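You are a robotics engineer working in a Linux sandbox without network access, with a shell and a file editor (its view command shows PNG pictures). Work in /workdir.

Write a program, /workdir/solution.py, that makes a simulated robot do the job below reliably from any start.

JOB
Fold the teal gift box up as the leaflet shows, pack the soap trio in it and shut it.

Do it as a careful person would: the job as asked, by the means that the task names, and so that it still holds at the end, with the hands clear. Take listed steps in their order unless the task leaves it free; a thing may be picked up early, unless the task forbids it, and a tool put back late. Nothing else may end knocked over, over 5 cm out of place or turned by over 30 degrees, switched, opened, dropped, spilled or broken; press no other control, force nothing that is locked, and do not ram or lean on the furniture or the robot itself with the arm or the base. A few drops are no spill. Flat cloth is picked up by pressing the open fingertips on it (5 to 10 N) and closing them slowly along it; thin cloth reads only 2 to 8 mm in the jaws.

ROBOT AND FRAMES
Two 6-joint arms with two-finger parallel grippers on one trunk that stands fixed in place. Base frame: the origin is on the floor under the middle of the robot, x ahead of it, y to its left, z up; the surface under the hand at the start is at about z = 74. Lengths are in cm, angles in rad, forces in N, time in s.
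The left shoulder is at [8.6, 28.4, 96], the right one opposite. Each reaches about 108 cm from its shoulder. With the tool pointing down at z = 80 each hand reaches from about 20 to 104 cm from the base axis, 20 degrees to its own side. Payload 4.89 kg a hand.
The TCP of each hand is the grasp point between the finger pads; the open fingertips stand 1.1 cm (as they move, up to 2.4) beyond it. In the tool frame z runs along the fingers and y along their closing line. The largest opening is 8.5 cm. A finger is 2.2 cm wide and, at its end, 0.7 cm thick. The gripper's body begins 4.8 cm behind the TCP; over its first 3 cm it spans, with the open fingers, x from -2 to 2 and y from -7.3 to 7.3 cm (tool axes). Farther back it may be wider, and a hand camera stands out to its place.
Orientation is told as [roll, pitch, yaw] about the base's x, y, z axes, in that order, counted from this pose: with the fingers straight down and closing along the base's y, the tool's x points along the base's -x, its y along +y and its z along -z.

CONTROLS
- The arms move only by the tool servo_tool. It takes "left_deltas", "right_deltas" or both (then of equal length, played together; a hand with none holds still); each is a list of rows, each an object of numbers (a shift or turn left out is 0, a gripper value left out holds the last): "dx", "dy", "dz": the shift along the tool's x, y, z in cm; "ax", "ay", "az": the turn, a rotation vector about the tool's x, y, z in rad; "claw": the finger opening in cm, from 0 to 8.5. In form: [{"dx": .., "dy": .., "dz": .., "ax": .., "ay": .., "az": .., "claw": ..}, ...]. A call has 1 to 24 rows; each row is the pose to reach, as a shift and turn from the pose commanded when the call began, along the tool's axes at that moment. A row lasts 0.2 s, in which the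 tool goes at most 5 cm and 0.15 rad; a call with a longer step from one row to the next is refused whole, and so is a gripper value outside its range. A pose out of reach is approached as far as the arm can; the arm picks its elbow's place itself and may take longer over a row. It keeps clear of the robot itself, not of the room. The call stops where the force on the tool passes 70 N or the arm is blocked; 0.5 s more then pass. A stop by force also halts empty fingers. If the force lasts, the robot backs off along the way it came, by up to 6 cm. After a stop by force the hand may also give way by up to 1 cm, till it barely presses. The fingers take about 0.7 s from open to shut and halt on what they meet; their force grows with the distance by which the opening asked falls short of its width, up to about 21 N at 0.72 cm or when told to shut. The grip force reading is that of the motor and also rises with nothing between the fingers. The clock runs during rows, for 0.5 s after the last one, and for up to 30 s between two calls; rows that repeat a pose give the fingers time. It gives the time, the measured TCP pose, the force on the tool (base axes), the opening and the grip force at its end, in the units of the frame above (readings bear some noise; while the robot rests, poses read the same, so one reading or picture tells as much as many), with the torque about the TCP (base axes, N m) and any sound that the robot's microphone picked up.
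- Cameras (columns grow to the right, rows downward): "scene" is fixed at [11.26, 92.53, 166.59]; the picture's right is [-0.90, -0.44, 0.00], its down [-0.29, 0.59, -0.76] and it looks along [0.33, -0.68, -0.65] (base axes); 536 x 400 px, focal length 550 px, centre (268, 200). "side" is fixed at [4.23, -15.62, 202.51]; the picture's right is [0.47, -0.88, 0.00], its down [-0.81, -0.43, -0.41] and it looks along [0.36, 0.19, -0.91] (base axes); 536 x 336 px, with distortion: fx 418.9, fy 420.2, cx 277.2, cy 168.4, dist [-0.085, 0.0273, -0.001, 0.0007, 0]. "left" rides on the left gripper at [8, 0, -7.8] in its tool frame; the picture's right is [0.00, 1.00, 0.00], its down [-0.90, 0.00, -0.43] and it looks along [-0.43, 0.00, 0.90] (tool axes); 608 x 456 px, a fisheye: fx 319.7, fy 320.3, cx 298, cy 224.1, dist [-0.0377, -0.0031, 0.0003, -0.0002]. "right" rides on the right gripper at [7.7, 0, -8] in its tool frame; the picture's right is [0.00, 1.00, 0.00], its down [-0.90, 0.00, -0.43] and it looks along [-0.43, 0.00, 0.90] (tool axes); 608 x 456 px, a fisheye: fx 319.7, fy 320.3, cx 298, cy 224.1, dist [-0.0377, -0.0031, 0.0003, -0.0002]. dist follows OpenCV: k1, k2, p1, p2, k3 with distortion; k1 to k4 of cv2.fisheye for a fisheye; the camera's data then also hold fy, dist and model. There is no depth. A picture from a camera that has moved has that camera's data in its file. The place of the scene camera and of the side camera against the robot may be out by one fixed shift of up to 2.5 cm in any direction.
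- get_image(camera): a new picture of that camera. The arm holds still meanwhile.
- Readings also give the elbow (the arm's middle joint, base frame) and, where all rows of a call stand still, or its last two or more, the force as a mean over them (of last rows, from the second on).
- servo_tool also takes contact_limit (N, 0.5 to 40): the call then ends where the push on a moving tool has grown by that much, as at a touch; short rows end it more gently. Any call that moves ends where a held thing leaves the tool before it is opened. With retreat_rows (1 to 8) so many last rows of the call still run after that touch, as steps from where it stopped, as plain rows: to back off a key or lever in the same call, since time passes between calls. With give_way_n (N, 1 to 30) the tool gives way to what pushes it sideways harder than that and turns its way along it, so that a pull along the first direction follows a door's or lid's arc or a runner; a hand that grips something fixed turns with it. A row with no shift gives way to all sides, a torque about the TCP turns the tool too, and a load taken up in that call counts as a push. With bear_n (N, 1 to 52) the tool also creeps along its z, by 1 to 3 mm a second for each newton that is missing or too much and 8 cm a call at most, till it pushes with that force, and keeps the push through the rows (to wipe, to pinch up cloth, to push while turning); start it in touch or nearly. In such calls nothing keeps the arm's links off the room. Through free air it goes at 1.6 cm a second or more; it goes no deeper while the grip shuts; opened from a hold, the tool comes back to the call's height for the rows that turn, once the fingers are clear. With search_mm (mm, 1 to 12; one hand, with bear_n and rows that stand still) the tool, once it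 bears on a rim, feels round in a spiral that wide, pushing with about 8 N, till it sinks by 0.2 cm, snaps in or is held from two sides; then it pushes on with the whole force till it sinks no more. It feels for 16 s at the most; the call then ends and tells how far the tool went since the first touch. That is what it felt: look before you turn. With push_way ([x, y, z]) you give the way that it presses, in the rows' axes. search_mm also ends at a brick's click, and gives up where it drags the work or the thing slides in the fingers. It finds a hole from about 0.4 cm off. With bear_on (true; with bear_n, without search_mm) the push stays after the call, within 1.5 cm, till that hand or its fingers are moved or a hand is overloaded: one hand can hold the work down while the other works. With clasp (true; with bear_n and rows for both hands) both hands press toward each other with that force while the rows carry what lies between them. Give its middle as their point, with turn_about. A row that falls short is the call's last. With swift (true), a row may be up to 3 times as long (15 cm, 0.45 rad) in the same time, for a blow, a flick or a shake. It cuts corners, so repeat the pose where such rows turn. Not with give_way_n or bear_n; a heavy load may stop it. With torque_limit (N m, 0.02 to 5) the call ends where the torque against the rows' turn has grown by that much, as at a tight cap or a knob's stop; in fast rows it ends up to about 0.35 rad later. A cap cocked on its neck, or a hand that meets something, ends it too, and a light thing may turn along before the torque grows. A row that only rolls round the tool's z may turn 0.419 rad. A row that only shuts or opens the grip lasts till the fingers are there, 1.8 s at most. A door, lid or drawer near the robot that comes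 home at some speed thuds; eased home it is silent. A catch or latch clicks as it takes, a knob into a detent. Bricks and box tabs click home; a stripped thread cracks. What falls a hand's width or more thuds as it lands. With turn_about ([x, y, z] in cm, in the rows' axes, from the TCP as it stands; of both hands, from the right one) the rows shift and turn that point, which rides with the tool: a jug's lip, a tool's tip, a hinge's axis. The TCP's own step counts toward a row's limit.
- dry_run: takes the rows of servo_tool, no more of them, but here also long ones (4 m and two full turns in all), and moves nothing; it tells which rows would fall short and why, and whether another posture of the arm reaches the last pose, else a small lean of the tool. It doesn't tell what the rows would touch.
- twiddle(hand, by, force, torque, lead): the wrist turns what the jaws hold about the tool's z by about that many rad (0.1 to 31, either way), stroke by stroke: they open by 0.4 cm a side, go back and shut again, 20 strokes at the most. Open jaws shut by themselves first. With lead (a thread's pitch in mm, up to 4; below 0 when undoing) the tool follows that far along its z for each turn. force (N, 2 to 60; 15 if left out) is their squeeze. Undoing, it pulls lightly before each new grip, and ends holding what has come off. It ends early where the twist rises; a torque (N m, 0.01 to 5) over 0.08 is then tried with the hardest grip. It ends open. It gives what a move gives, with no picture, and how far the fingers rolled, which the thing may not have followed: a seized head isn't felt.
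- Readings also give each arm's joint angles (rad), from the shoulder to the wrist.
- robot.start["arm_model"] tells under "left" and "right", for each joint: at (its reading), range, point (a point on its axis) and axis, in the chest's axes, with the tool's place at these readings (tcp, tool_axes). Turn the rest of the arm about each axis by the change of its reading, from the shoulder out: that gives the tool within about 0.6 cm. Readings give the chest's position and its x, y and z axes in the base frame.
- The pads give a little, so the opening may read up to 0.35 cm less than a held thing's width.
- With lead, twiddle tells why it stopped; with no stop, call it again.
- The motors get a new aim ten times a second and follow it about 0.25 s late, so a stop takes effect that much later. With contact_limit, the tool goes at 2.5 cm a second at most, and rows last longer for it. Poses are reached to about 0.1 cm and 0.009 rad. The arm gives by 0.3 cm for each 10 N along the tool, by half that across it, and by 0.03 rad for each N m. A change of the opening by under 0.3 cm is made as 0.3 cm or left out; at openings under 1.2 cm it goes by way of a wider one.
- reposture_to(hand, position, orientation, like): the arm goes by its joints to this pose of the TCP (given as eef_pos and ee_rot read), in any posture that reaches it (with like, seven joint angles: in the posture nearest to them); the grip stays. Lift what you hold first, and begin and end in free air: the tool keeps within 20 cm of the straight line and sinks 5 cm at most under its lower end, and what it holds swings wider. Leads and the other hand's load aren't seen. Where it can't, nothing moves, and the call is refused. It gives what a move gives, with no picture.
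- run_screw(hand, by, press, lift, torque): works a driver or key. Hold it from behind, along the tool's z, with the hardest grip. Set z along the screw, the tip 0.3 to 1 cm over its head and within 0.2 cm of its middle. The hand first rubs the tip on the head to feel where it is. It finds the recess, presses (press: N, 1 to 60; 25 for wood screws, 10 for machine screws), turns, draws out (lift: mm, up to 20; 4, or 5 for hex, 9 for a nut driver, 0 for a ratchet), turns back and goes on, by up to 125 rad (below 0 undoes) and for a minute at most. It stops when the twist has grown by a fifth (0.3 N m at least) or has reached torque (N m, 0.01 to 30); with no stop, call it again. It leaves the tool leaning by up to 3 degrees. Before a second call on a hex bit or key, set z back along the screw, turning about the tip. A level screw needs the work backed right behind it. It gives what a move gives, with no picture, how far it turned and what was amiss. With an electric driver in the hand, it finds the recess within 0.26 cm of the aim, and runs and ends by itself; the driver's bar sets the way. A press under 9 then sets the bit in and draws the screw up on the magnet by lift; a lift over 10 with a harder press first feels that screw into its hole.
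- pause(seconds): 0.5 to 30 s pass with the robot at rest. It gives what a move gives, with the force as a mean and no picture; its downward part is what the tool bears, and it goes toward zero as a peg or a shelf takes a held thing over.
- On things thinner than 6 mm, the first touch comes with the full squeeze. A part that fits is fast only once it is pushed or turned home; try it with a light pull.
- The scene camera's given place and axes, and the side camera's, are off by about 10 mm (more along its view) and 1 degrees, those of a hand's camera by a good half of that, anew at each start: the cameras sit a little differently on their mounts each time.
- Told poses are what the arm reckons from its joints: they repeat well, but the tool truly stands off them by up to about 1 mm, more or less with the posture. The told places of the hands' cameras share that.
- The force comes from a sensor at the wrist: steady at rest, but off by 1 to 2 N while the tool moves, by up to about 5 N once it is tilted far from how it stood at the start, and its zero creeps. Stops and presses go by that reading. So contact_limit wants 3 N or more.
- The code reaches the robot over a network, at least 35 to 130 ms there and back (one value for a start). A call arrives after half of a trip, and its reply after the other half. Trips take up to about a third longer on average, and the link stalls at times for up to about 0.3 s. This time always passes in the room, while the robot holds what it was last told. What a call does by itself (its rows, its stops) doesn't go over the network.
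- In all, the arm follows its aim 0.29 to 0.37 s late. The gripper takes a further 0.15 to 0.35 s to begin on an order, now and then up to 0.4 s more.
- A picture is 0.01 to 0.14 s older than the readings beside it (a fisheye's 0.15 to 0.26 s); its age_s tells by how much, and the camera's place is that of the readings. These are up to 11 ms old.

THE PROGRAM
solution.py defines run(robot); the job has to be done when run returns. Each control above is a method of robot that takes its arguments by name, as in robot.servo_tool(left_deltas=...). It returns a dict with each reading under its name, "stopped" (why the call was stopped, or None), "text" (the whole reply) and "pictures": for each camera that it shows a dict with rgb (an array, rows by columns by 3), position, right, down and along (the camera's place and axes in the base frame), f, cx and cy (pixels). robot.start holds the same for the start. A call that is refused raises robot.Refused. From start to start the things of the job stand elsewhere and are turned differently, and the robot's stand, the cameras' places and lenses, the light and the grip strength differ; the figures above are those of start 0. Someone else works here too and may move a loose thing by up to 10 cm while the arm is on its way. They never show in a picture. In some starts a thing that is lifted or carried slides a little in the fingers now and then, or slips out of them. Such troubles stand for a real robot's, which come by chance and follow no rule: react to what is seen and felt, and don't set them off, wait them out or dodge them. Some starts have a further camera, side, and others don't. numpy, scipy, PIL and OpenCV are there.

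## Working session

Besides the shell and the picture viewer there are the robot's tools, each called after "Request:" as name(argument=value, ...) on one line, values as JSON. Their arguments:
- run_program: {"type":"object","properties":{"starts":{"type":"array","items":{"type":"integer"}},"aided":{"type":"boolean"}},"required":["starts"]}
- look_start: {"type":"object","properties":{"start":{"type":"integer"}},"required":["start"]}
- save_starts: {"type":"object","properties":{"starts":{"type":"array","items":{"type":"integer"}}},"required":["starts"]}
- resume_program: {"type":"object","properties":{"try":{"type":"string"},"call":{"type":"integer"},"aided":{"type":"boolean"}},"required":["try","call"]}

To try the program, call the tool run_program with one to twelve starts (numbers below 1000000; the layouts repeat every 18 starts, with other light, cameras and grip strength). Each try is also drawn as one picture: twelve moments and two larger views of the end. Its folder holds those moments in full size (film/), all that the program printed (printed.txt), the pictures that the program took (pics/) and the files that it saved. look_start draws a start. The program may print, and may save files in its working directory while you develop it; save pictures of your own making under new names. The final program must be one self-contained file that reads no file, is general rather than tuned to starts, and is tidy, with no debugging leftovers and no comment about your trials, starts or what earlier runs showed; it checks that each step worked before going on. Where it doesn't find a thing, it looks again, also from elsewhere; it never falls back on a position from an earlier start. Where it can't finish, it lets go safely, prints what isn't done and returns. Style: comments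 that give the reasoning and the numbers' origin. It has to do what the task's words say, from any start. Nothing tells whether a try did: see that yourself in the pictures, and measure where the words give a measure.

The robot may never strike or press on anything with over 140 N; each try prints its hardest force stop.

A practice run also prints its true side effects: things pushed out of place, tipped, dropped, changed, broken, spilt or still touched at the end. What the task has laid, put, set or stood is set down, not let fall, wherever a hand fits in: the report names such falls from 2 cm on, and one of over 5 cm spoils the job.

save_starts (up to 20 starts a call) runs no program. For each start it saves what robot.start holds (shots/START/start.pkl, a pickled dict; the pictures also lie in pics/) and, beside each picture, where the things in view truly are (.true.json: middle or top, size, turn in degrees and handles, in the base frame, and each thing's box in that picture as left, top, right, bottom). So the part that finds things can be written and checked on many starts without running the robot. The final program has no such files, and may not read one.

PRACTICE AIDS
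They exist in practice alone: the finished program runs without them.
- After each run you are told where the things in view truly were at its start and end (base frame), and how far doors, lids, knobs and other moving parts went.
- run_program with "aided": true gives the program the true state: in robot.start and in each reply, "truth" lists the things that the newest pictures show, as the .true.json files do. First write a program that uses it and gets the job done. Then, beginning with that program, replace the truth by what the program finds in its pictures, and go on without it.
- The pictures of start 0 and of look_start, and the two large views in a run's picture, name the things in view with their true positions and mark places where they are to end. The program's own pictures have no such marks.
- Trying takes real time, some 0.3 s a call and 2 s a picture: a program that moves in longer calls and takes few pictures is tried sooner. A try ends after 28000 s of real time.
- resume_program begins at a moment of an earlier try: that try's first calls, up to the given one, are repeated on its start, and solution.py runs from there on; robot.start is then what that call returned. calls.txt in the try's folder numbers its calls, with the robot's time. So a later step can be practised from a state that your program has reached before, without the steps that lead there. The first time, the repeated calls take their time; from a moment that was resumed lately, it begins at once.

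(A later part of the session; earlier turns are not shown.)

```bash
cd /workdir && ls && wc -l src/*.py mk.py && cat mk.py && cat src/a_head.py src/b_model.py
```

```text
__pycache__
cam.py
e1.py
geo.py
lib.py
ll.sh
mk.py
mk.sh
mont.py
pics
runs
shots
solution.py
src
start0
t.py
tt.sh
v
vt.py
   47 src/a_head.py
  111 src/b_model.py
  252 src/c_see.py
  189 src/d_arms.py
   74 src/dev.py
  340 src/e_moves.py
  259 src/f_job.py
   16 mk.py
 1288 total
#!/usr/bin/env python3
# mk.py final | mk.py [key=value ...]  (truth=0/1 last=step peeks=a,b  from=TRY first=step)
import sys, json, glob, py_compile
a=dict(x.split('=',1) for x in sys.argv[1:] if '=' in x)
src=''.join(open(f).read() for f in sorted(glob.glob('/workdir/src/[a-z]_*.py')))
if 'final' in sys.argv: src=src.rstrip()+'\n'
else:
    snap=None
    if 'from' in a:
        S=[json.loads(l) for l in open(f"/workdir/runs/{a['from']}/snap.jsonl")]
        snap=[s for s in S if s['tag']=='begin '+a['first']][int(a.get('nth',0))]
        L=open(f"/workdir/runs/{a['from']}/calls.txt").read().strip().split('\n')
        print('resume call',snap['n'],'of',len(L))
        snap.pop('tsoap',0)
    src+=f"USE_TRUTH={a.get('truth',0)}\nFIRST={a.get('first')!r}\nLAST={a.get('last','shut')!r}\nPEEKS={a.get('peeks','').split(',')!r}\nPEEK={a.get('cam','')!r}\nSNAP={snap!r}\n"+open('/workdir/src/dev.py').read()
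open('/workdir/solution.py','w').write(src); py_compile.compile('/workdir/solution.py',doraise=True)
"""Fold the teal mailer box as its leaflet shows, pack the soap trio and shut the lid.

The box is followed with the two hand cameras: a hinged model of the blank is fitted to the teal
edges in their pictures, which gives its place and the angle of every crease. Each step of the
leaflet starts from such a look, is judged by the next one and is repeated if it fell short.

Card springs back to a little over half of the angle it was bent to, so every crease is bent far
beyond square and held there for some seconds, while the other hand pins the box to the table.

Lengths are in cm, angles in degrees, forces in N. The box frame has its origin on the table under
the middle of the box's floor, u to the right, v toward the lid and z up.
"""
import math
import re

import cv2
import numpy as np
from scipy.optimize import least_squares, minimize
from scipy.spatial.transform import Rotation

HANDS = ('left', 'right')
SIDE = {'left': -1, 'right': 1}
OTHER = {'left': 'right', 'right': 'left'}
U, V, Z = np.eye(3)
TABLE = 74.0    # height of the table top, as the task gives it


class Setback(Exception):
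    """A step went wrong in a way that a fresh look and another attempt may mend."""


def vec(*values):
    return np.array(values, float)


def cos_sin(angle):
    return math.cos(math.radians(angle)), math.sin(math.radians(angle))


def turn(axis, angle):
    return cv2.Rodrigues(np.asarray(axis, float) * math.radians(angle))[0]


def wrap(angle, period=360):
    return (angle + period / 2) % period - period / 2


# ---------------------------------------------------------------------------------------------
# The things. All sizes are measured from rectified pictures of the flat blank and of the soap.

CARD = 0.28                 # thickness; the creases turn about the card's mid-plane
WALL = 5.3                  # height of a wall, from crease to edge
FRONT_V, BACK_V, LID_V, TUCK_V, END_V = -5.63, 5.65, 10.95, 21.92, 26.55
EAR_U, OUTER_U, TOP_U, INNER_U, END_U, WING_U = 8.99, 9.32, 14.62, 15.31, 20.42, 8.19
SOAP = vec(12.6, 5.4, 2.8)


def both_sides(half):
    return half + [(-u, v) for u, v in reversed(half)]


def panel_table():
    """name: (parent, a point of the crease, its axis, the outline in the flat blank)."""
    notch = [(1.05 * cos_sin(a)[0], FRONT_V - WALL + 1.05 * cos_sin(a)[1]) for a in (70, 35, 0)]
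    panels = {
        'floor': (None, None, None, both_sides([(OUTER_U, FRONT_V), (OUTER_U, BACK_V)])),
        'front': ('floor', (0, FRONT_V), -U,
                  both_sides(notch + [(EAR_U, FRONT_V - WALL), (EAR_U, FRONT_V)])),
        'back': ('floor', (0, BACK_V), U, both_sides([(EAR_U, BACK_V), (EAR_U, LID_V)])),
        'lid': ('back', (0, LID_V), U, both_sides([(WING_U, LID_V), (WING_U, TUCK_V)])),
        'tuck': ('lid', (0, TUCK_V), U,
                 both_sides([(7.73, TUCK_V), (7.73, 24.6), (7.2, 25.9), (5.85, END_V)])),
    }
    ear = [(EAR_U, 5.85), (13.6, 5.85), (14.17, 6.4), (14.17, 9.12), (11.6, 10.57), (EAR_U, 10.7)]
    wing = [(WING_U, 11.3), (9.35, 11.63), (10.7, 12.8), (12.6, 15.7), (12.6, 19.8), (WING_U, 21.3)]

    def strip(u0, u1, v0, v1):
        return [(u0, -v0), (u1, -v1), (u1, v1), (u0, v0)]

    for hand, s in SIDE.items():
        for name, parent, outline in (
                ('front ear', 'front', [(u, -v) for u, v in ear]),
                ('back ear', 'back', ear),
                ('wing', 'lid', wing),
                ('outer', 'floor', strip(OUTER_U, TOP_U, 5.77, 5.77)),
                ('top', f'{hand} outer', strip(TOP_U, INNER_U, 5.35, 5.35)),
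                ('inner', f'{hand} top', strip(INNER_U, END_U, 5.35, 5.1))):
            outline = [(s * u, v) for u, v in outline]
            panels[f'{hand} {name}'] = (parent, (outline[0][0], 0), -s * V, outline)
    return panels


PANELS = panel_table()
NAMES = list(PANELS)


class Blank:
    """Sample points of the flat blank, in its mid-plane, each with the number of its panel."""
    PER_CM, CORNER = 20, vec(-22, -12)      # scale and corner of the map of panel numbers

    def __init__(self):
        self.map = np.full((40 * self.PER_CM, 44 * self.PER_CM), 255, np.uint8)
        rim, outward, owner = [], [], []
        for k, name in enumerate(NAMES):
            outline = np.array(PANELS[name][3], float)
            cv2.fillPoly(self.map, [np.int32(np.round((outline - self.CORNER) * self.PER_CM))], k)
            sense = np.sign(cv2.contourArea(np.float32(outline), oriented=True))
            for a, b in zip(outline, np.roll(outline, -1, 0)):
                length = np.linalg.norm(b - a)
                count = round(length / 0.7)
                rim += [a + (b - a) * (i + 0.5) / count for i in range(count)]
                outward += [sense * vec(b[1] - a[1], a[0] - b[0], 0) / length] * count
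                owner += [k] * count
        self.rim = np.column_stack([rim, np.full(len(rim), CARD / 2)])
        self.outward, self.rim_panel = np.array(outward), np.array(owner)
        # A rim point with no card beside it lies on a cut edge, which is brown; the rest on creases.
        self.cut = self.panel_at(self.rim + 0.12 * self.outward) == 255
        grid = np.mgrid[-20:21:2, -10:27:2, :1].reshape(3, -1).T + CARD / 2 * Z
        self.inside = grid[self.panel_at(grid) < 255]
        self.inside_panel = self.panel_at(self.inside)

    def panel_at(self, points):
        cell = np.round((points[..., :2] - self.CORNER) * self.PER_CM).clip(0, 9999).astype(int)
        height, width = self.map.shape
        return self.map[cell[..., 1].clip(0, height - 1), cell[..., 0].clip(0, width - 1)]


BLANK = Blank()


def fold(state):
    """Rotations and shifts that take each panel from the flat blank to the base frame.

    A state holds the box's x, y and yaw (the direction of u) and each crease's angle."""
    R, t = [turn(Z, state['yaw'])], [vec(state['x'], state['y'], TABLE)]
    for name in NAMES[1:]:
        parent, point, axis, _ = PANELS[name]
        k, point, bend = NAMES.index(parent), vec(*point, CARD / 2), turn(axis, state[name])
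        R.append(R[k] @ bend)
        t.append(t[k] + R[k] @ (point - bend @ point))
    return np.array(R), np.array(t)


def placed(folded, panels, points):
    R, t = folded
    return np.einsum('nij,nj->ni', R[panels], points) + t[panels]


def first_hit(folded, eye, points):
    """Where the line of sight to each point first meets card: 1 is at the point, inf nowhere."""
    R, t = folded
    origin = np.einsum('kji,kj->ki', R, eye - t)[:, None]
    ray = (points - eye) @ R
    along = (CARD / 2 - origin[..., 2]) / (ray[..., 2] + 1e-9)
    on_card = BLANK.panel_at(origin + along[..., None] * ray) == np.arange(len(R))[:, None]
    return np.where(on_card & (along > 0), along, np.inf).min(0)
```

```bash
cd /workdir && cat src/c_see.py
```

```text
# ---------------------------------------------------------------------------------------------
# Seeing

TEAL = 0.15     # less than half of the card's share of green, see View


def sample(image, pixels):
    pixels = np.float32(pixels)
    flat = pixels.reshape(-1, 2)
    rows = np.resize(flat, (len(flat) // 1000 + 1, 1000, 2))    # remap takes no very long rows
    values = cv2.remap(image, rows, None, cv2.INTER_LINEAR)
    return values.ravel()[:len(flat)].reshape(pixels.shape[:-1])


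class View:
    """A picture of a hand camera, sorted by colour. mount is that camera's error of place."""

    def __init__(self, hand, picture, mount):
        self.hand, self.picture, self.mount = hand, picture, mount
        self.told_axes = np.column_stack([picture[k] for k in ('right', 'down', 'along')])
        r, g, b = cv2.split(cv2.GaussianBlur(np.float32(picture['rgb']), (0, 0), 0.7))
        warm = (r - b > 0.3 * r + 8) & (g > b + 0.3 * (r - b)) & (r > 0.9 * g)
        # Green beyond a mix of red and blue. The mix is chosen so that the wood comes out as zero,
        # like grey, black and brown; teal then lies far above zero and the soap's pink far below.
        mix = np.median((g - b)[warm] / (r - b)[warm]) if warm.mean() > 0.02 else 0.7
        self.green = g - mix * r - (1 - mix) * b
        self.share = self.green / (np.maximum(r, g) + 12)
        self.teal, self.pink = self.share > TEAL, self.share < -0.13
        self.wood = warm & (abs(self.share) < 0.1)
        self.vote = np.float32(self.teal) - self.wood
        # Nothing can be told beyond the fisheye's circle, nor behind the hand's own shut fingers,
        # which are whatever is neither card nor wood in a wedge at the foot of the picture.
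        row, column = np.indices(g.shape)
        row, column = row - picture['cy'], abs(column - picture['cx'])
        wedge = (row > 25) & ((column < 85) | (row > 70 + 0.5 * column))
        fingers = cv2.morphologyEx(np.uint8(wedge & ~self.teal & ~self.wood), cv2.MORPH_OPEN,
                                   np.ones((9, 9)))
        self.clear = np.float32((cv2.dilate(fingers, np.ones((9, 9))) == 0)
                                & (np.hypot(row, column) < 315))

    @property
    def eye(self):
        return self.picture['position'] + self.told_axes @ self.mount[:3]

    def project(self, points):
        p = self.picture
        seen = (points - self.eye) @ self.told_axes @ turn(self.mount[3:], 1)
        radius = np.hypot(seen[..., 0], seen[..., 1]) + 1e-9
        angle = np.arctan2(radius, seen[..., 2]).clip(0, 1.5)
        scale = angle * np.polyval([*reversed(p['dist']), 1], angle ** 2) / radius
        return seen[..., :2] * scale[..., None] * (p['f'], p['fy']) + (p['cx'], p['cy'])


class Edges:
    """The rim points of the model at which a view should show teal ending."""

    def __init__(self, view, state):
        folded, eye, panel = fold(state), view.eye, BLANK.rim_panel
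        middle = placed(folded, panel, BLANK.rim)
        outward = np.einsum('nij,nj->ni', folded[0][panel], BLANK.outward)
        distance = np.linalg.norm(eye - middle, axis=1)
        sight = (eye - middle) / distance[:, None]
        facing = (sight * folded[0][panel, :, 2]).sum(1)
        side = np.where(facing < 0, -1, 1)[:, None]
        normal = side * folded[0][panel, :, 2]      # of the face that the camera sees
        # That face's teal ends against the background, or at a brown cut edge that is turned to
        # the camera. Where more card lies behind such an edge, its teal ends at the edge's far side.
        near, far = middle + CARD / 2 * normal, middle - CARD / 2 * normal
        in_sight = first_hit(folded, eye, near - 0.2 * outward) > 1 - 0.1 / distance
        behind = first_hit(folded, eye, middle + 0.4 * (outward - normal))
        brown = BLANK.cut & ((sight * outward).sum(1) > 0.4)
        use = np.concatenate([in_sight & (np.isinf(behind) | brown) & (abs(facing) > 0.12),
                              in_sight & brown & np.isfinite(behind) & (behind > 1)])
        points = np.vstack([near, far])[use]
        away = np.vstack([outward - normal, normal - outward])[use]
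        pixels = view.project(points)
        tangent = view.project(points + 0.1 * np.tile(np.cross(normal, outward), (2, 1))[use]) - pixels
        across = tangent[:, ::-1] * (1, -1) / (np.linalg.norm(tangent, axis=1)[:, None] + 1e-9)
        across *= np.sign((across * (view.project(points + 0.1 * away) - pixels)).sum(1))[:, None]
        clear = sample(view.clear, pixels + 4 * across) * sample(view.clear, pixels - 4 * across) > 0.9
        self.view, self.pixels, self.across = view, pixels[clear], across[clear]
        self.panel = np.tile(panel, 2)[use][clear]
        self.rim = np.vstack([BLANK.rim + side * CARD / 2 * Z, BLANK.rim - side * CARD / 2 * Z])[use][clear]

    def find(self, reach):
        """Looks for the end of teal within reach pixels of each point; gives where it was found."""
        steps = np.arange(-reach - 2, reach + 2.25, 0.5)
        line = self.pixels[:, None] + steps[:, None] * self.across[:, None]
        green, share = sample(self.view.green, line), sample(self.view.share, line)
        # A shadow's edge darkens the teal, but leaves its share of the colour as it is.
        inner, outer = share[:, :-8], np.minimum(share[:, 8:], share[:, 6:-2])
        slope = ((inner > TEAL) & (outer < 0.6 * inner)) * (green[:, 3:-5] - green[:, 5:-3]).clip(0)
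        steps = steps[4:-4]
        best = np.argmax(slope / (1 + (steps / reach) ** 2), axis=1)
        near = (abs(steps - steps[best, None]) <= 1) * (green[:, 3:-5] - green[:, 5:-3]).clip(1e-3) ** 2
        self.offset = (near * steps).sum(1) / near.sum(1)
        self.found = slope.any(1)
        return self.found

    def misfit(self, folded):
        shift = self.view.project(placed(folded, self.panel, self.rim)) - self.pixels
        return ((shift * self.across).sum(1) - self.offset)[self.found]


POSE = ('x', 'y', 'yaw')


def refine(views, state, free=(), reaches=(8, 4, 2, 2), mounts=()):
    """Fits the pose, the free creases and the given camera mounts to the edges in the views."""
    keys, state = POSE + tuple(free), dict(state)
    start = np.concatenate([[state[k] for k in keys], np.zeros(6 * len(mounts))])
    values = np.concatenate([start[:len(keys)], *mounts])
    # What each number may be off by; the task gives about 0.6 cm and 0.6 degrees for the mounts.
    spread = np.array([3, 3, 6] + [5] * len(free) + [0.6] * 6 * len(mounts))

    def adopt(values):
        state.update(zip(keys, values))
        for mount, part in zip(mounts, values[len(keys):].reshape(-1, 6)):
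            mount[:] = part

    def misfit(values):
        adopt(values)
        folded = fold(state)
        return np.concatenate([e.misfit(folded) for e in edges] + [(values - start) / spread / 2])

    for reach in reaches:
        edges = [Edges(view, state) for view in views]
        for e in edges:
            e.find(reach)
        values = least_squares(misfit, values, loss='cauchy', f_scale=reach / 4, x_scale=spread,
                               max_nfev=8).x
        adopt(values)
    return state


def agreement(views, state):
    """The share of the model's edges that the pictures bear out within two pixels."""
    found = np.concatenate([Edges(view, state).find(2) for view in views])
    return found.sum() / (len(found) + 5)


def search(views, state, span, swing):
    """The pose within span cm and swing degrees that lays the most of the model on teal."""
    shape = placed(fold({**state, 'x': 0, 'y': 0, 'yaw': 0}), BLANK.inside_panel, BLANK.inside)
    best = vec(*[state[k] for k in POSE])
    for span, swing, step in ((span, swing, 2.0), (2, 8, 0.5)):
        offsets = np.arange(-span, span + 0.1, step)
        places = np.array([(best[0] + dx, best[1] + dy, 0) for dx in offsets for dy in offsets])
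        # Only places are tried that have no bare wood under the middle of the floor.
        middle = sum(sample(v.vote, v.project(places + TABLE * Z)) for v in views)
        places = places[middle >= min(0.5, middle.max())]
        trials = []
        for yaw in best[2] + np.arange(-swing, swing + 0.1, 4 * step):
            points = places[:, None] + shape @ turn(Z, yaw).T
            votes = sum(sample(v.vote, v.project(points)).sum(1) for v in views)
            top = votes >= votes.max() - 0.5
            trials.append((votes.max(), *places[top, :2].mean(0), yaw))
        trials = np.array(trials)
        best = trials[trials[:, 0] >= trials[:, 0].max() - 0.5][0, 1:]
    return {**state, **dict(zip(POSE, best))}


def evidence(views, state):
    """Edges of the model that the pictures show, less most of those that they do not."""
    found = np.concatenate([Edges(view, state).find(2) for view in views])
    return found.sum() - 0.7 * (~found).sum()


# The angles at which a crease can come to rest: at most 0.6 of the 180 degrees it can be bent to.
RESTS = {'front': (0, 105), 'back': (0, 105), 'ear': (-32, 113), 'outer': (0, 97), 'top': (0, 105),
         'inner': (-12, 105), 'lid': (-48, 97), 'tuck': (-24, 113), 'wing': (-12, 113)}


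def estimate(views, state, expected, loose):
    """The box's state after a step. The creases that the step was to bend are tried at all angles."""
    free = [name for name in NAMES if name in loose]
    guesses = [{**state, **expected}, state][:1 + bool(expected)]
    fits = [refine(views, guess, free) for guess in guesses]
    if max(agreement(views, fit) for fit in fits) < 0.8:    # it may have been moved, by up to 10 cm
        fits += [refine(views, search(views, guess, 14, 40), free, (16, 8, 4, 2)) for guess in guesses]
    best = max(fits, key=lambda fit: evidence(views, fit))
    for _ in range(2):
        before = dict(best)
        for name in [name for name in NAMES if name in expected]:
            trials = [best] + [{**best, name: angle} for angle in np.arange(*RESTS[name.split()[-1]], 4.0)]
            scores = [evidence(views, trial) + 3 * (trial is best) for trial in trials]
            best = trials[np.argmax(scores)]
        if best == before:
            break
        best = refine(views, best, free, (4, 2, 2))
    return best


def soap_corners(x, y, yaw, z=TABLE):
    corners = np.array([(a, b, c) for a in (-0.5, 0.5) for b in (-0.5, 0.5) for c in (0, 1)])
    return (corners * SOAP) @ turn(Z, yaw).T + (x, y, z)


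def find_soap(view, z=TABLE):
    """The soap trio, lying at height z, as (x, y, yaw, overlap with its outline), or None."""
    # The ribbon joins the pink and the lilac bar to one patch; its hull is the trio's outline.
    pink = cv2.morphologyEx(np.uint8(view.pink), cv2.MORPH_CLOSE, np.ones((5, 5)))
    patches = cv2.findContours(pink, cv2.RETR_EXTERNAL, cv2.CHAIN_APPROX_NONE)[0]
    grid = np.mgrid[-60:61, -70:71, :1].reshape(3, -1).T + vec(*view.eye[:2], z + SOAP[2] / 2)
    grid_pixels = np.float32(view.project(grid))
    best = None
    for patch in sorted(patches, key=cv2.contourArea)[-3:]:
        hull = np.float32(cv2.convexHull(patch))
        mask = cv2.fillConvexPoly(np.zeros(pink.shape, np.float32), np.int32(hull), 1)
        covered = grid[sample(mask, grid_pixels) > 0.5, :2]
        if not 30 < len(covered) < 250:     # square cm; the trio's top has 68
            continue
        axis = np.linalg.eigh(np.cov(covered.T))[1][:, 1]
        guess = vec(*covered.mean(0), math.degrees(math.atan2(axis[1], axis[0])))

        def mismatch(pose):
            corners = soap_corners(*pose, z)
            corners += 0.06 * (corners.mean(0) - corners)       # the bars' edges are rounded
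            points = np.linspace(corners[:4], corners[4:], 5).reshape(-1, 3)
            outline = cv2.convexHull(np.float32(view.project(points)))
            common = cv2.intersectConvexConvex(outline, hull)[0]
            return -common / (cv2.contourArea(outline) + cv2.contourArea(hull) - common)

        simplex = guess + np.vstack([np.zeros(3), np.diag([0.7, 0.7, 5])])
        fit = minimize(mismatch, guess, method='Nelder-Mead',
                       options={'initial_simplex': simplex, 'xatol': 0.02, 'fatol': 1e-3})
        if -fit.fun > (best[3] if best else 0.55):
            best = (*fit.x, -fit.fun)
    return best


def table_span(views, state, soap, y):
    """From where to where in x the table is bare across the lid's width about y.

    It begins at the table's front edge and ends at the leaflet's foot."""
    xs = np.arange(5, 130, 0.5)
    grid = np.stack(np.broadcast_arrays(xs, y + np.arange(-10, 11, 2.0)[:, None], TABLE), -1)
    bare = sum(sample(np.float32(v.wood), v.project(grid)) for v in views) > 0.5
    folded = fold(state)
    for view in views:      # what the box covers or hides counts as table
        hidden = np.isfinite(first_hit(folded, view.eye, grid.reshape(-1, 3) + 0.1 * Z))
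        bare |= hidden.reshape(bare.shape) & (view is views[0])
    if soap:
        bare |= np.hypot(grid[..., 0] - soap[0], grid[..., 1] - soap[1]) < 8
    # Gaps under 2.5 cm are grain, slots and shadows.
    bare = cv2.morphologyEx(np.uint8(bare), cv2.MORPH_CLOSE, np.ones((1, 5))) > 0
    middle = np.searchsorted(xs, state['x'] + 4)
    near = [xs[:middle][~row[:middle]].max(initial=xs[0]) for row in bare]
    far = [xs[middle:][~row[middle:]].min(initial=xs[-1]) for row in bare]
    return np.median(near), np.percentile(far, 20)
```

```bash
cd /workdir && cat src/d_arms.py src/dev.py
```

```text
# ---------------------------------------------------------------------------------------------
# Moving. A way is (TCP position, tool axes, opening); the last two may be left out. Ways are
# written for the right hand, and the left hand plays their mirror image, so +u is the own side.

DOWN = np.column_stack([-V, -U, -Z])    # fingers down, closing along u, camera toward the front
ACROSS = turn(Z, 90) @ DOWN             # fingers down, closing along v, camera to the own side
HALF_FINGER = 1.1                       # half a finger's width
GIVE = vec(0.015, 0.015, 0.03)          # cm by which the arm yields per N, in tool axes


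def lean(camera, angle, toward):
    """The tool leaning by an angle. Directions count from the front (0) to the own side (90)."""
    c, s = cos_sin(toward)
    return turn(vec(c, s, 0), angle) @ turn(Z, camera) @ DOWN


def tip_length(opening):
    """How far the fingertips stand beyond the TCP: the links swing on a 5.7 cm radius."""
    return math.sqrt(5.7 ** 2 - (opening / 2 - 0.7) ** 2) - 3.297


def tips_at(point, R, opening=0):
    """The way that puts the middle between the fingertips at a point."""
    return vec(*point) - R[:, 2] * tip_length(opening), R, opening


def tip_corners(R, opening=0):
    """The fingertips' corners, from the TCP: the pad's edge, its back and the end of the bevel."""
    return np.array([(x, s * (opening / 2 + y), tip_length(opening) - z)
                     for x in (-HALF_FINGER, HALF_FINGER) for s in (-1, 1)
                     for y, z in ((0, 0), (0.4, 0.03), (1.2, 0.76))]) @ R.T


def foremost(R, direction, opening=0):
    """The spot of the fingertips that first meets a surface lying in that direction."""
    corners = tip_corners(R, opening)
    depth = corners @ direction
    return corners[depth > depth.max() - 0.02].mean(0)


HOME = (vec(22, -3, 23), lean(0, 12, 90), 0)    # clear of the upright lid, with the box in view


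class Hand:
    def __init__(self, rig, name):
        self.rig, self.name = rig, name
        self.tare()

    def read(self, key):
        return self.rig.reply[f'{self.name}_{key}']

    def measured(self):
        tool = Rotation.from_euler('xyz', self.read('ee_rot')).as_matrix() @ np.diag([-1, 1, -1])
        return vec(*self.read('eef_pos')), tool

    def tare(self):
        """In free air: zeroes the force and takes the measured pose as the commanded one."""
        self.zero, self.commanded = vec(*self.read('contact_force')), self.measured()

    def resync(self):
        """After a call that chose its own end: the commanded pose lies ahead by the arm's give."""
        p, R = self.measured()
        self.commanded = p - R @ (GIVE * ((self.read('contact_force') - self.zero) @ R)), R

    @property
    def axes(self):
        return self.rig.axes * (SIDE[self.name], 1, 1)

    def to_base(self, p, R):
        return self.rig.origin + self.axes @ p, self.axes @ R * (1, SIDE[self.name], 1)

    def to_own(self, p, R):
        return (p - self.rig.origin) @ self.axes, self.axes.T @ R * (1, SIDE[self.name], 1)

    @property
    def aim(self):
        return self.to_own(*self.commanded)

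    @property
    def position(self):
        return self.to_own(*self.measured())[0]

    @property
    def force(self):
        return (self.read('contact_force') - self.zero) @ self.axes

    def rows(self, ways, step, swing):
        """Cuts ways into rows of at most step cm and swing rad, as (position, axes, opening)."""
        (p0, R0), rows = self.aim, []
        for way in ways:
            p, R, opening = (*way, None, None)[:3]
            p, R = vec(*p), R0 if R is None else R
            spin = Rotation.from_matrix(R @ R0.T).as_rotvec()
            count = math.ceil(max(np.linalg.norm(p - p0) / step, np.linalg.norm(spin) / swing, 0.1))
            rows += [(p0 + (p - p0) * f, cv2.Rodrigues(spin * f)[0] @ R0, opening)
                     for f in np.arange(1, count + 1) / count]
            p0, R0 = p, R
        return rows

    def go(self, *ways, **options):
        return self.rig.move({self: ways}, **options)

    def travel(self, *ways):
        """A quick move that ends in free air."""
        self.go(*ways, step=4)
        self.tare()

    def shift(self, offset, opening=None):
        p, R = self.aim
        return p + offset, R, opening

    def open(self, opening):
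        self.go(*[self.shift(0, opening)] * 4)      # 0.8 s of rows, for the fingers to get there

    def bear(self, way, force, rows=4):
        """Presses down at a way and keeps the push while the other hand works."""
        reading = np.clip(force + self.zero[2], 1, 52)
        self.go(*[way] * rows, bear_n=float(reading), bear_on=True,
                push_way=(-Z @ way[1] * (1, SIDE[self.name], 1)).tolist())


class Rig:
    """The two hands, and the frame in which their ways are given."""

    def __init__(self, robot):
        self.robot, self.reply, self.sounds = robot, robot.start, ''
        self.set_frame(0, 0, -90)
        self.hands = {name: Hand(self, name) for name in HANDS}

    def set_frame(self, x, y, yaw):
        self.origin, self.axes = vec(x, y, TABLE), turn(Z, yaw)

    def call(self, control, **arguments):
        reply = getattr(self.robot, control)(**arguments)
        self.reply = {**self.reply, **reply}
        self.sounds += ' '.join(re.findall(r'^heard.*', reply['text'], re.M))
        return reply

    def wait(self, seconds):
        self.call('pause', seconds=seconds)

    def move(self, ways, step=3.0, swing=0.14, **options):
        """Plays each hand's ways, together. Gives True if a touch (contact_limit) ended them."""
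        rows = {hand: hand.rows(ways[hand], step, swing) for hand in ways}
        for _ in range(100):
            count = min(24, max(map(len, rows.values())))
            if count == 0:
                break
            deltas, goal = {}, {}
            for hand in rows:
                part = rows[hand][:count] or [hand.shift(0)]
                part += part[-1:] * (count - len(part))
                deltas[f'{hand.name}_deltas'] = [self.delta(hand, *row) for row in part]
                goal[hand] = hand.to_base(*part[-1][:2])
            stopped = self.call('servo_tool', **deltas, **options)['stopped']
            for hand in rows:
                if stopped or 'bear_n' in options:
                    hand.resync()
                else:
                    hand.commanded = goal[hand]
            if stopped and 'left the tool' in stopped:
                # Card that slides off a fingertip ends a call, too. The move goes on from there;
                # who carries something checks the opening afterwards.
                done = int(re.search(r'row (\d+)', stopped).group(1)) - 1
                rows = {h: h.rows(r[done:], 1.01 * step, 1.01 * swing) for h, r in rows.items()}
            elif stopped and 'contact_limit' in options and 'changed' in stopped:
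                return True
            elif stopped:
                raise Setback(stopped)
            else:
                rows = {hand: rest[count:] for hand, rest in rows.items()}
        for hand in ways:
            if np.linalg.norm(hand.measured()[0] - hand.commanded[0]) > 2.5:
                raise Setback(f'the {hand.name} arm fell short of its pose')
        return False

    @staticmethod
    def delta(hand, p, R, opening):
        (p, R), (p0, R0) = hand.to_base(p, R), hand.commanded
        values = [*(p - p0) @ R0, *Rotation.from_matrix(R0.T @ R).as_rotvec()]
        row = dict(zip(('dx', 'dy', 'dz', 'ax', 'ay', 'az'), map(float, values)))
        return row if opening is None else {**row, 'claw': float(opening)}

    def travel(self, ways):
        self.move(ways, step=4)
        for hand in ways:
            hand.tare()


# ---- development wrapper (not part of the final program)
import json, sys, traceback
np.set_printoptions(suppress=True,precision=2,linewidth=250)
def log(*a):
    with open('log.txt','a') as f: print(*a,file=f)
TN={'front':'front wall','back':'back wall','lid':'lid','tuck':'tuck flap'}
for _h in HANDS:
    TN.update({f'{_h} front ear':f'{_h} front ear',f'{_h} back ear':f'{_h} back ear',f'{_h} wing':f'{_h} lid wing',f'{_h} outer':f'{_h} outer wall',f'{_h} top':f'{_h} wall top',f'{_h} inner':f'{_h} inner wall'})
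def short(k): return k if ' ' not in k else k[0].upper()+''.join(w[0] for w in k.split()[1:])
def fmt(s): return '(%.2f %.2f %.1f) '%(s['x'],s['y'],s['yaw'])+' '.join(f'{short(k)}={s[k]:.0f}' for k in NAMES[1:] if abs(s[k])>1.5)
class Dev(Job):
    def __init__(s,robot):
        s.n=0; s.T={}; s.new={}; s.npic=0; s.peek=False
        super().__init__(robot)
    def call(s,control,**a):
        r=super().call(control,**a); s.n+=1
        if control=='get_image':
            s.npic+=1
            if 'truth' in r:
                tr=r['truth']; tr=tr['things'] if isinstance(tr,dict) else tr
                N={t['name'].replace('teal gift box ',''):t for t in tr}; s.T.update(N); s.new.update(N)
        elif control=='servo_tool':
            s.new={}
            f=sys._getframe(1)
            while f.f_code.co_name in ('move','go','travel','open','bear','call'): f=f.f_back
            o=f'  [{s.n}] {f.f_code.co_name}:{f.f_lineno}'
            for h in s.hands.values():
                if h.name+'_deltas' in a: o+=f" {h.name[0]} p={h.position} F={h.force.round(1)} w={h.read('width')}"
            hd=re.findall(r'^heard.*',r['text'],re.M)
            log(o,hd or '',(r['stopped'] or '')[:90])
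            if s.peek and 'truth' in r and 'contact_limit' not in a:
                q=s.robot.get_image(camera='side' if 'side' in s.robot.start['pictures'] or PEEK=='side' else 'scene'); s.n+=1; s.npic+=1
                tr=q['truth']; tr=tr['things'] if isinstance(tr,dict) else tr
                s.T.update({t['name'].replace('teal gift box ',''):t for t in tr}); log('        ',fmt(s.truth()))
        return r
    def truth(s):
        if 'teal gift box' not in s.T: return None
        b=s.T['teal gift box']; a=math.radians(b['yaw']); st=dict(s.box)
        loc={'front wall':(0,-5.63),'back wall':(0,5.65),'left outer wall':(-9.32,0),'right outer wall':(9.32,0),'teal gift box':(0,0)}
        P=[v for k,v in loc.items() if k in s.new]; Q=[s.new[k].get('pivot',s.new[k]['centre'])[:2] for k in loc if k in s.new]
        o=b['centre'][:2]
        if len(P)>=3:
            P=np.array(P);Q=np.array(Q);p=P-P.mean(0);q=Q-Q.mean(0)
            a=math.atan2((p[:,0]*q[:,1]-p[:,1]*q[:,0]).sum(),(p*q).sum()); o=Q.mean(0)-turn(Z,math.degrees(a))[:2,:2]@P.mean(0)
        st.update(x=o[0],y=o[1],yaw=math.degrees(a))
        for k,n in TN.items():
            if n in s.T: st[k]=s.T[n]['now']
        return st
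    def snap(s,tag,**k):
        with open('snap.jsonl','a') as f: print(json.dumps(dict(tag=tag,n=s.n,box=s.box,soap=s.soap,span=s.span,mounts={h:m.tolist() for h,m in s.mounts.items()},truth=s.truth(),tsoap=s.T.get('soap trio'),npic=s.npic,loose=sorted(s.loose),fresh=[k for k,n in TN.items() if n in s.new],**k),default=float),file=f)
    def look(s,expected={}):
        before=dict(s.box)
        super().look(expected)
        t=s.truth(); so=s.T.get('soap trio')
        log(f'[{s.n}] t={s.reply["clock"]:.0f} SEEN ',fmt(s.box),'agree %.2f'%agreement(s.views,s.box),'soap',s.soap and np.array(s.soap))
        if t:
            log('      TRUTH ',fmt(t),'tilt',s.T['teal gift box']['tilt'],'soap',so and (so['centre'],so['yaw']))
            if USE_TRUTH: s.box=t; s.box_frame()
        s.snap('look',before=before,expected=expected)
    def confirm(s,hand):
        b=dict(s.box); super().confirm(hand); t=s.truth()
        log(f'[{s.n}] confirm',fmt(s.box)[:22],'truth',t and fmt(t)[:22])
def run(robot):
    j=Dev(robot); steps=j.steps(); names=[n for n,_ in steps]; k=0
    if SNAP:
        j.box,j.soap,j.span,j.loose=SNAP['box'],SNAP['soap'],SNAP['span'],set(SNAP.get('loose',['front','back','lid','tuck']))
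        for h in HANDS: j.mounts[h][:]=SNAP['mounts'][h]
        j.box_frame(); k=names.index(FIRST)
    try:
        for n,f in steps[k:names.index(LAST)+1]:
            log('====',n); j.peek=n in PEEKS; j.snap('begin '+n); f()
            if n=='prepare': log('span',j.span,'mounts',j.mounts)
    except Exception as e:
        log(traceback.format_exc()[-900:]); print('FAILED',n,repr(e))
```

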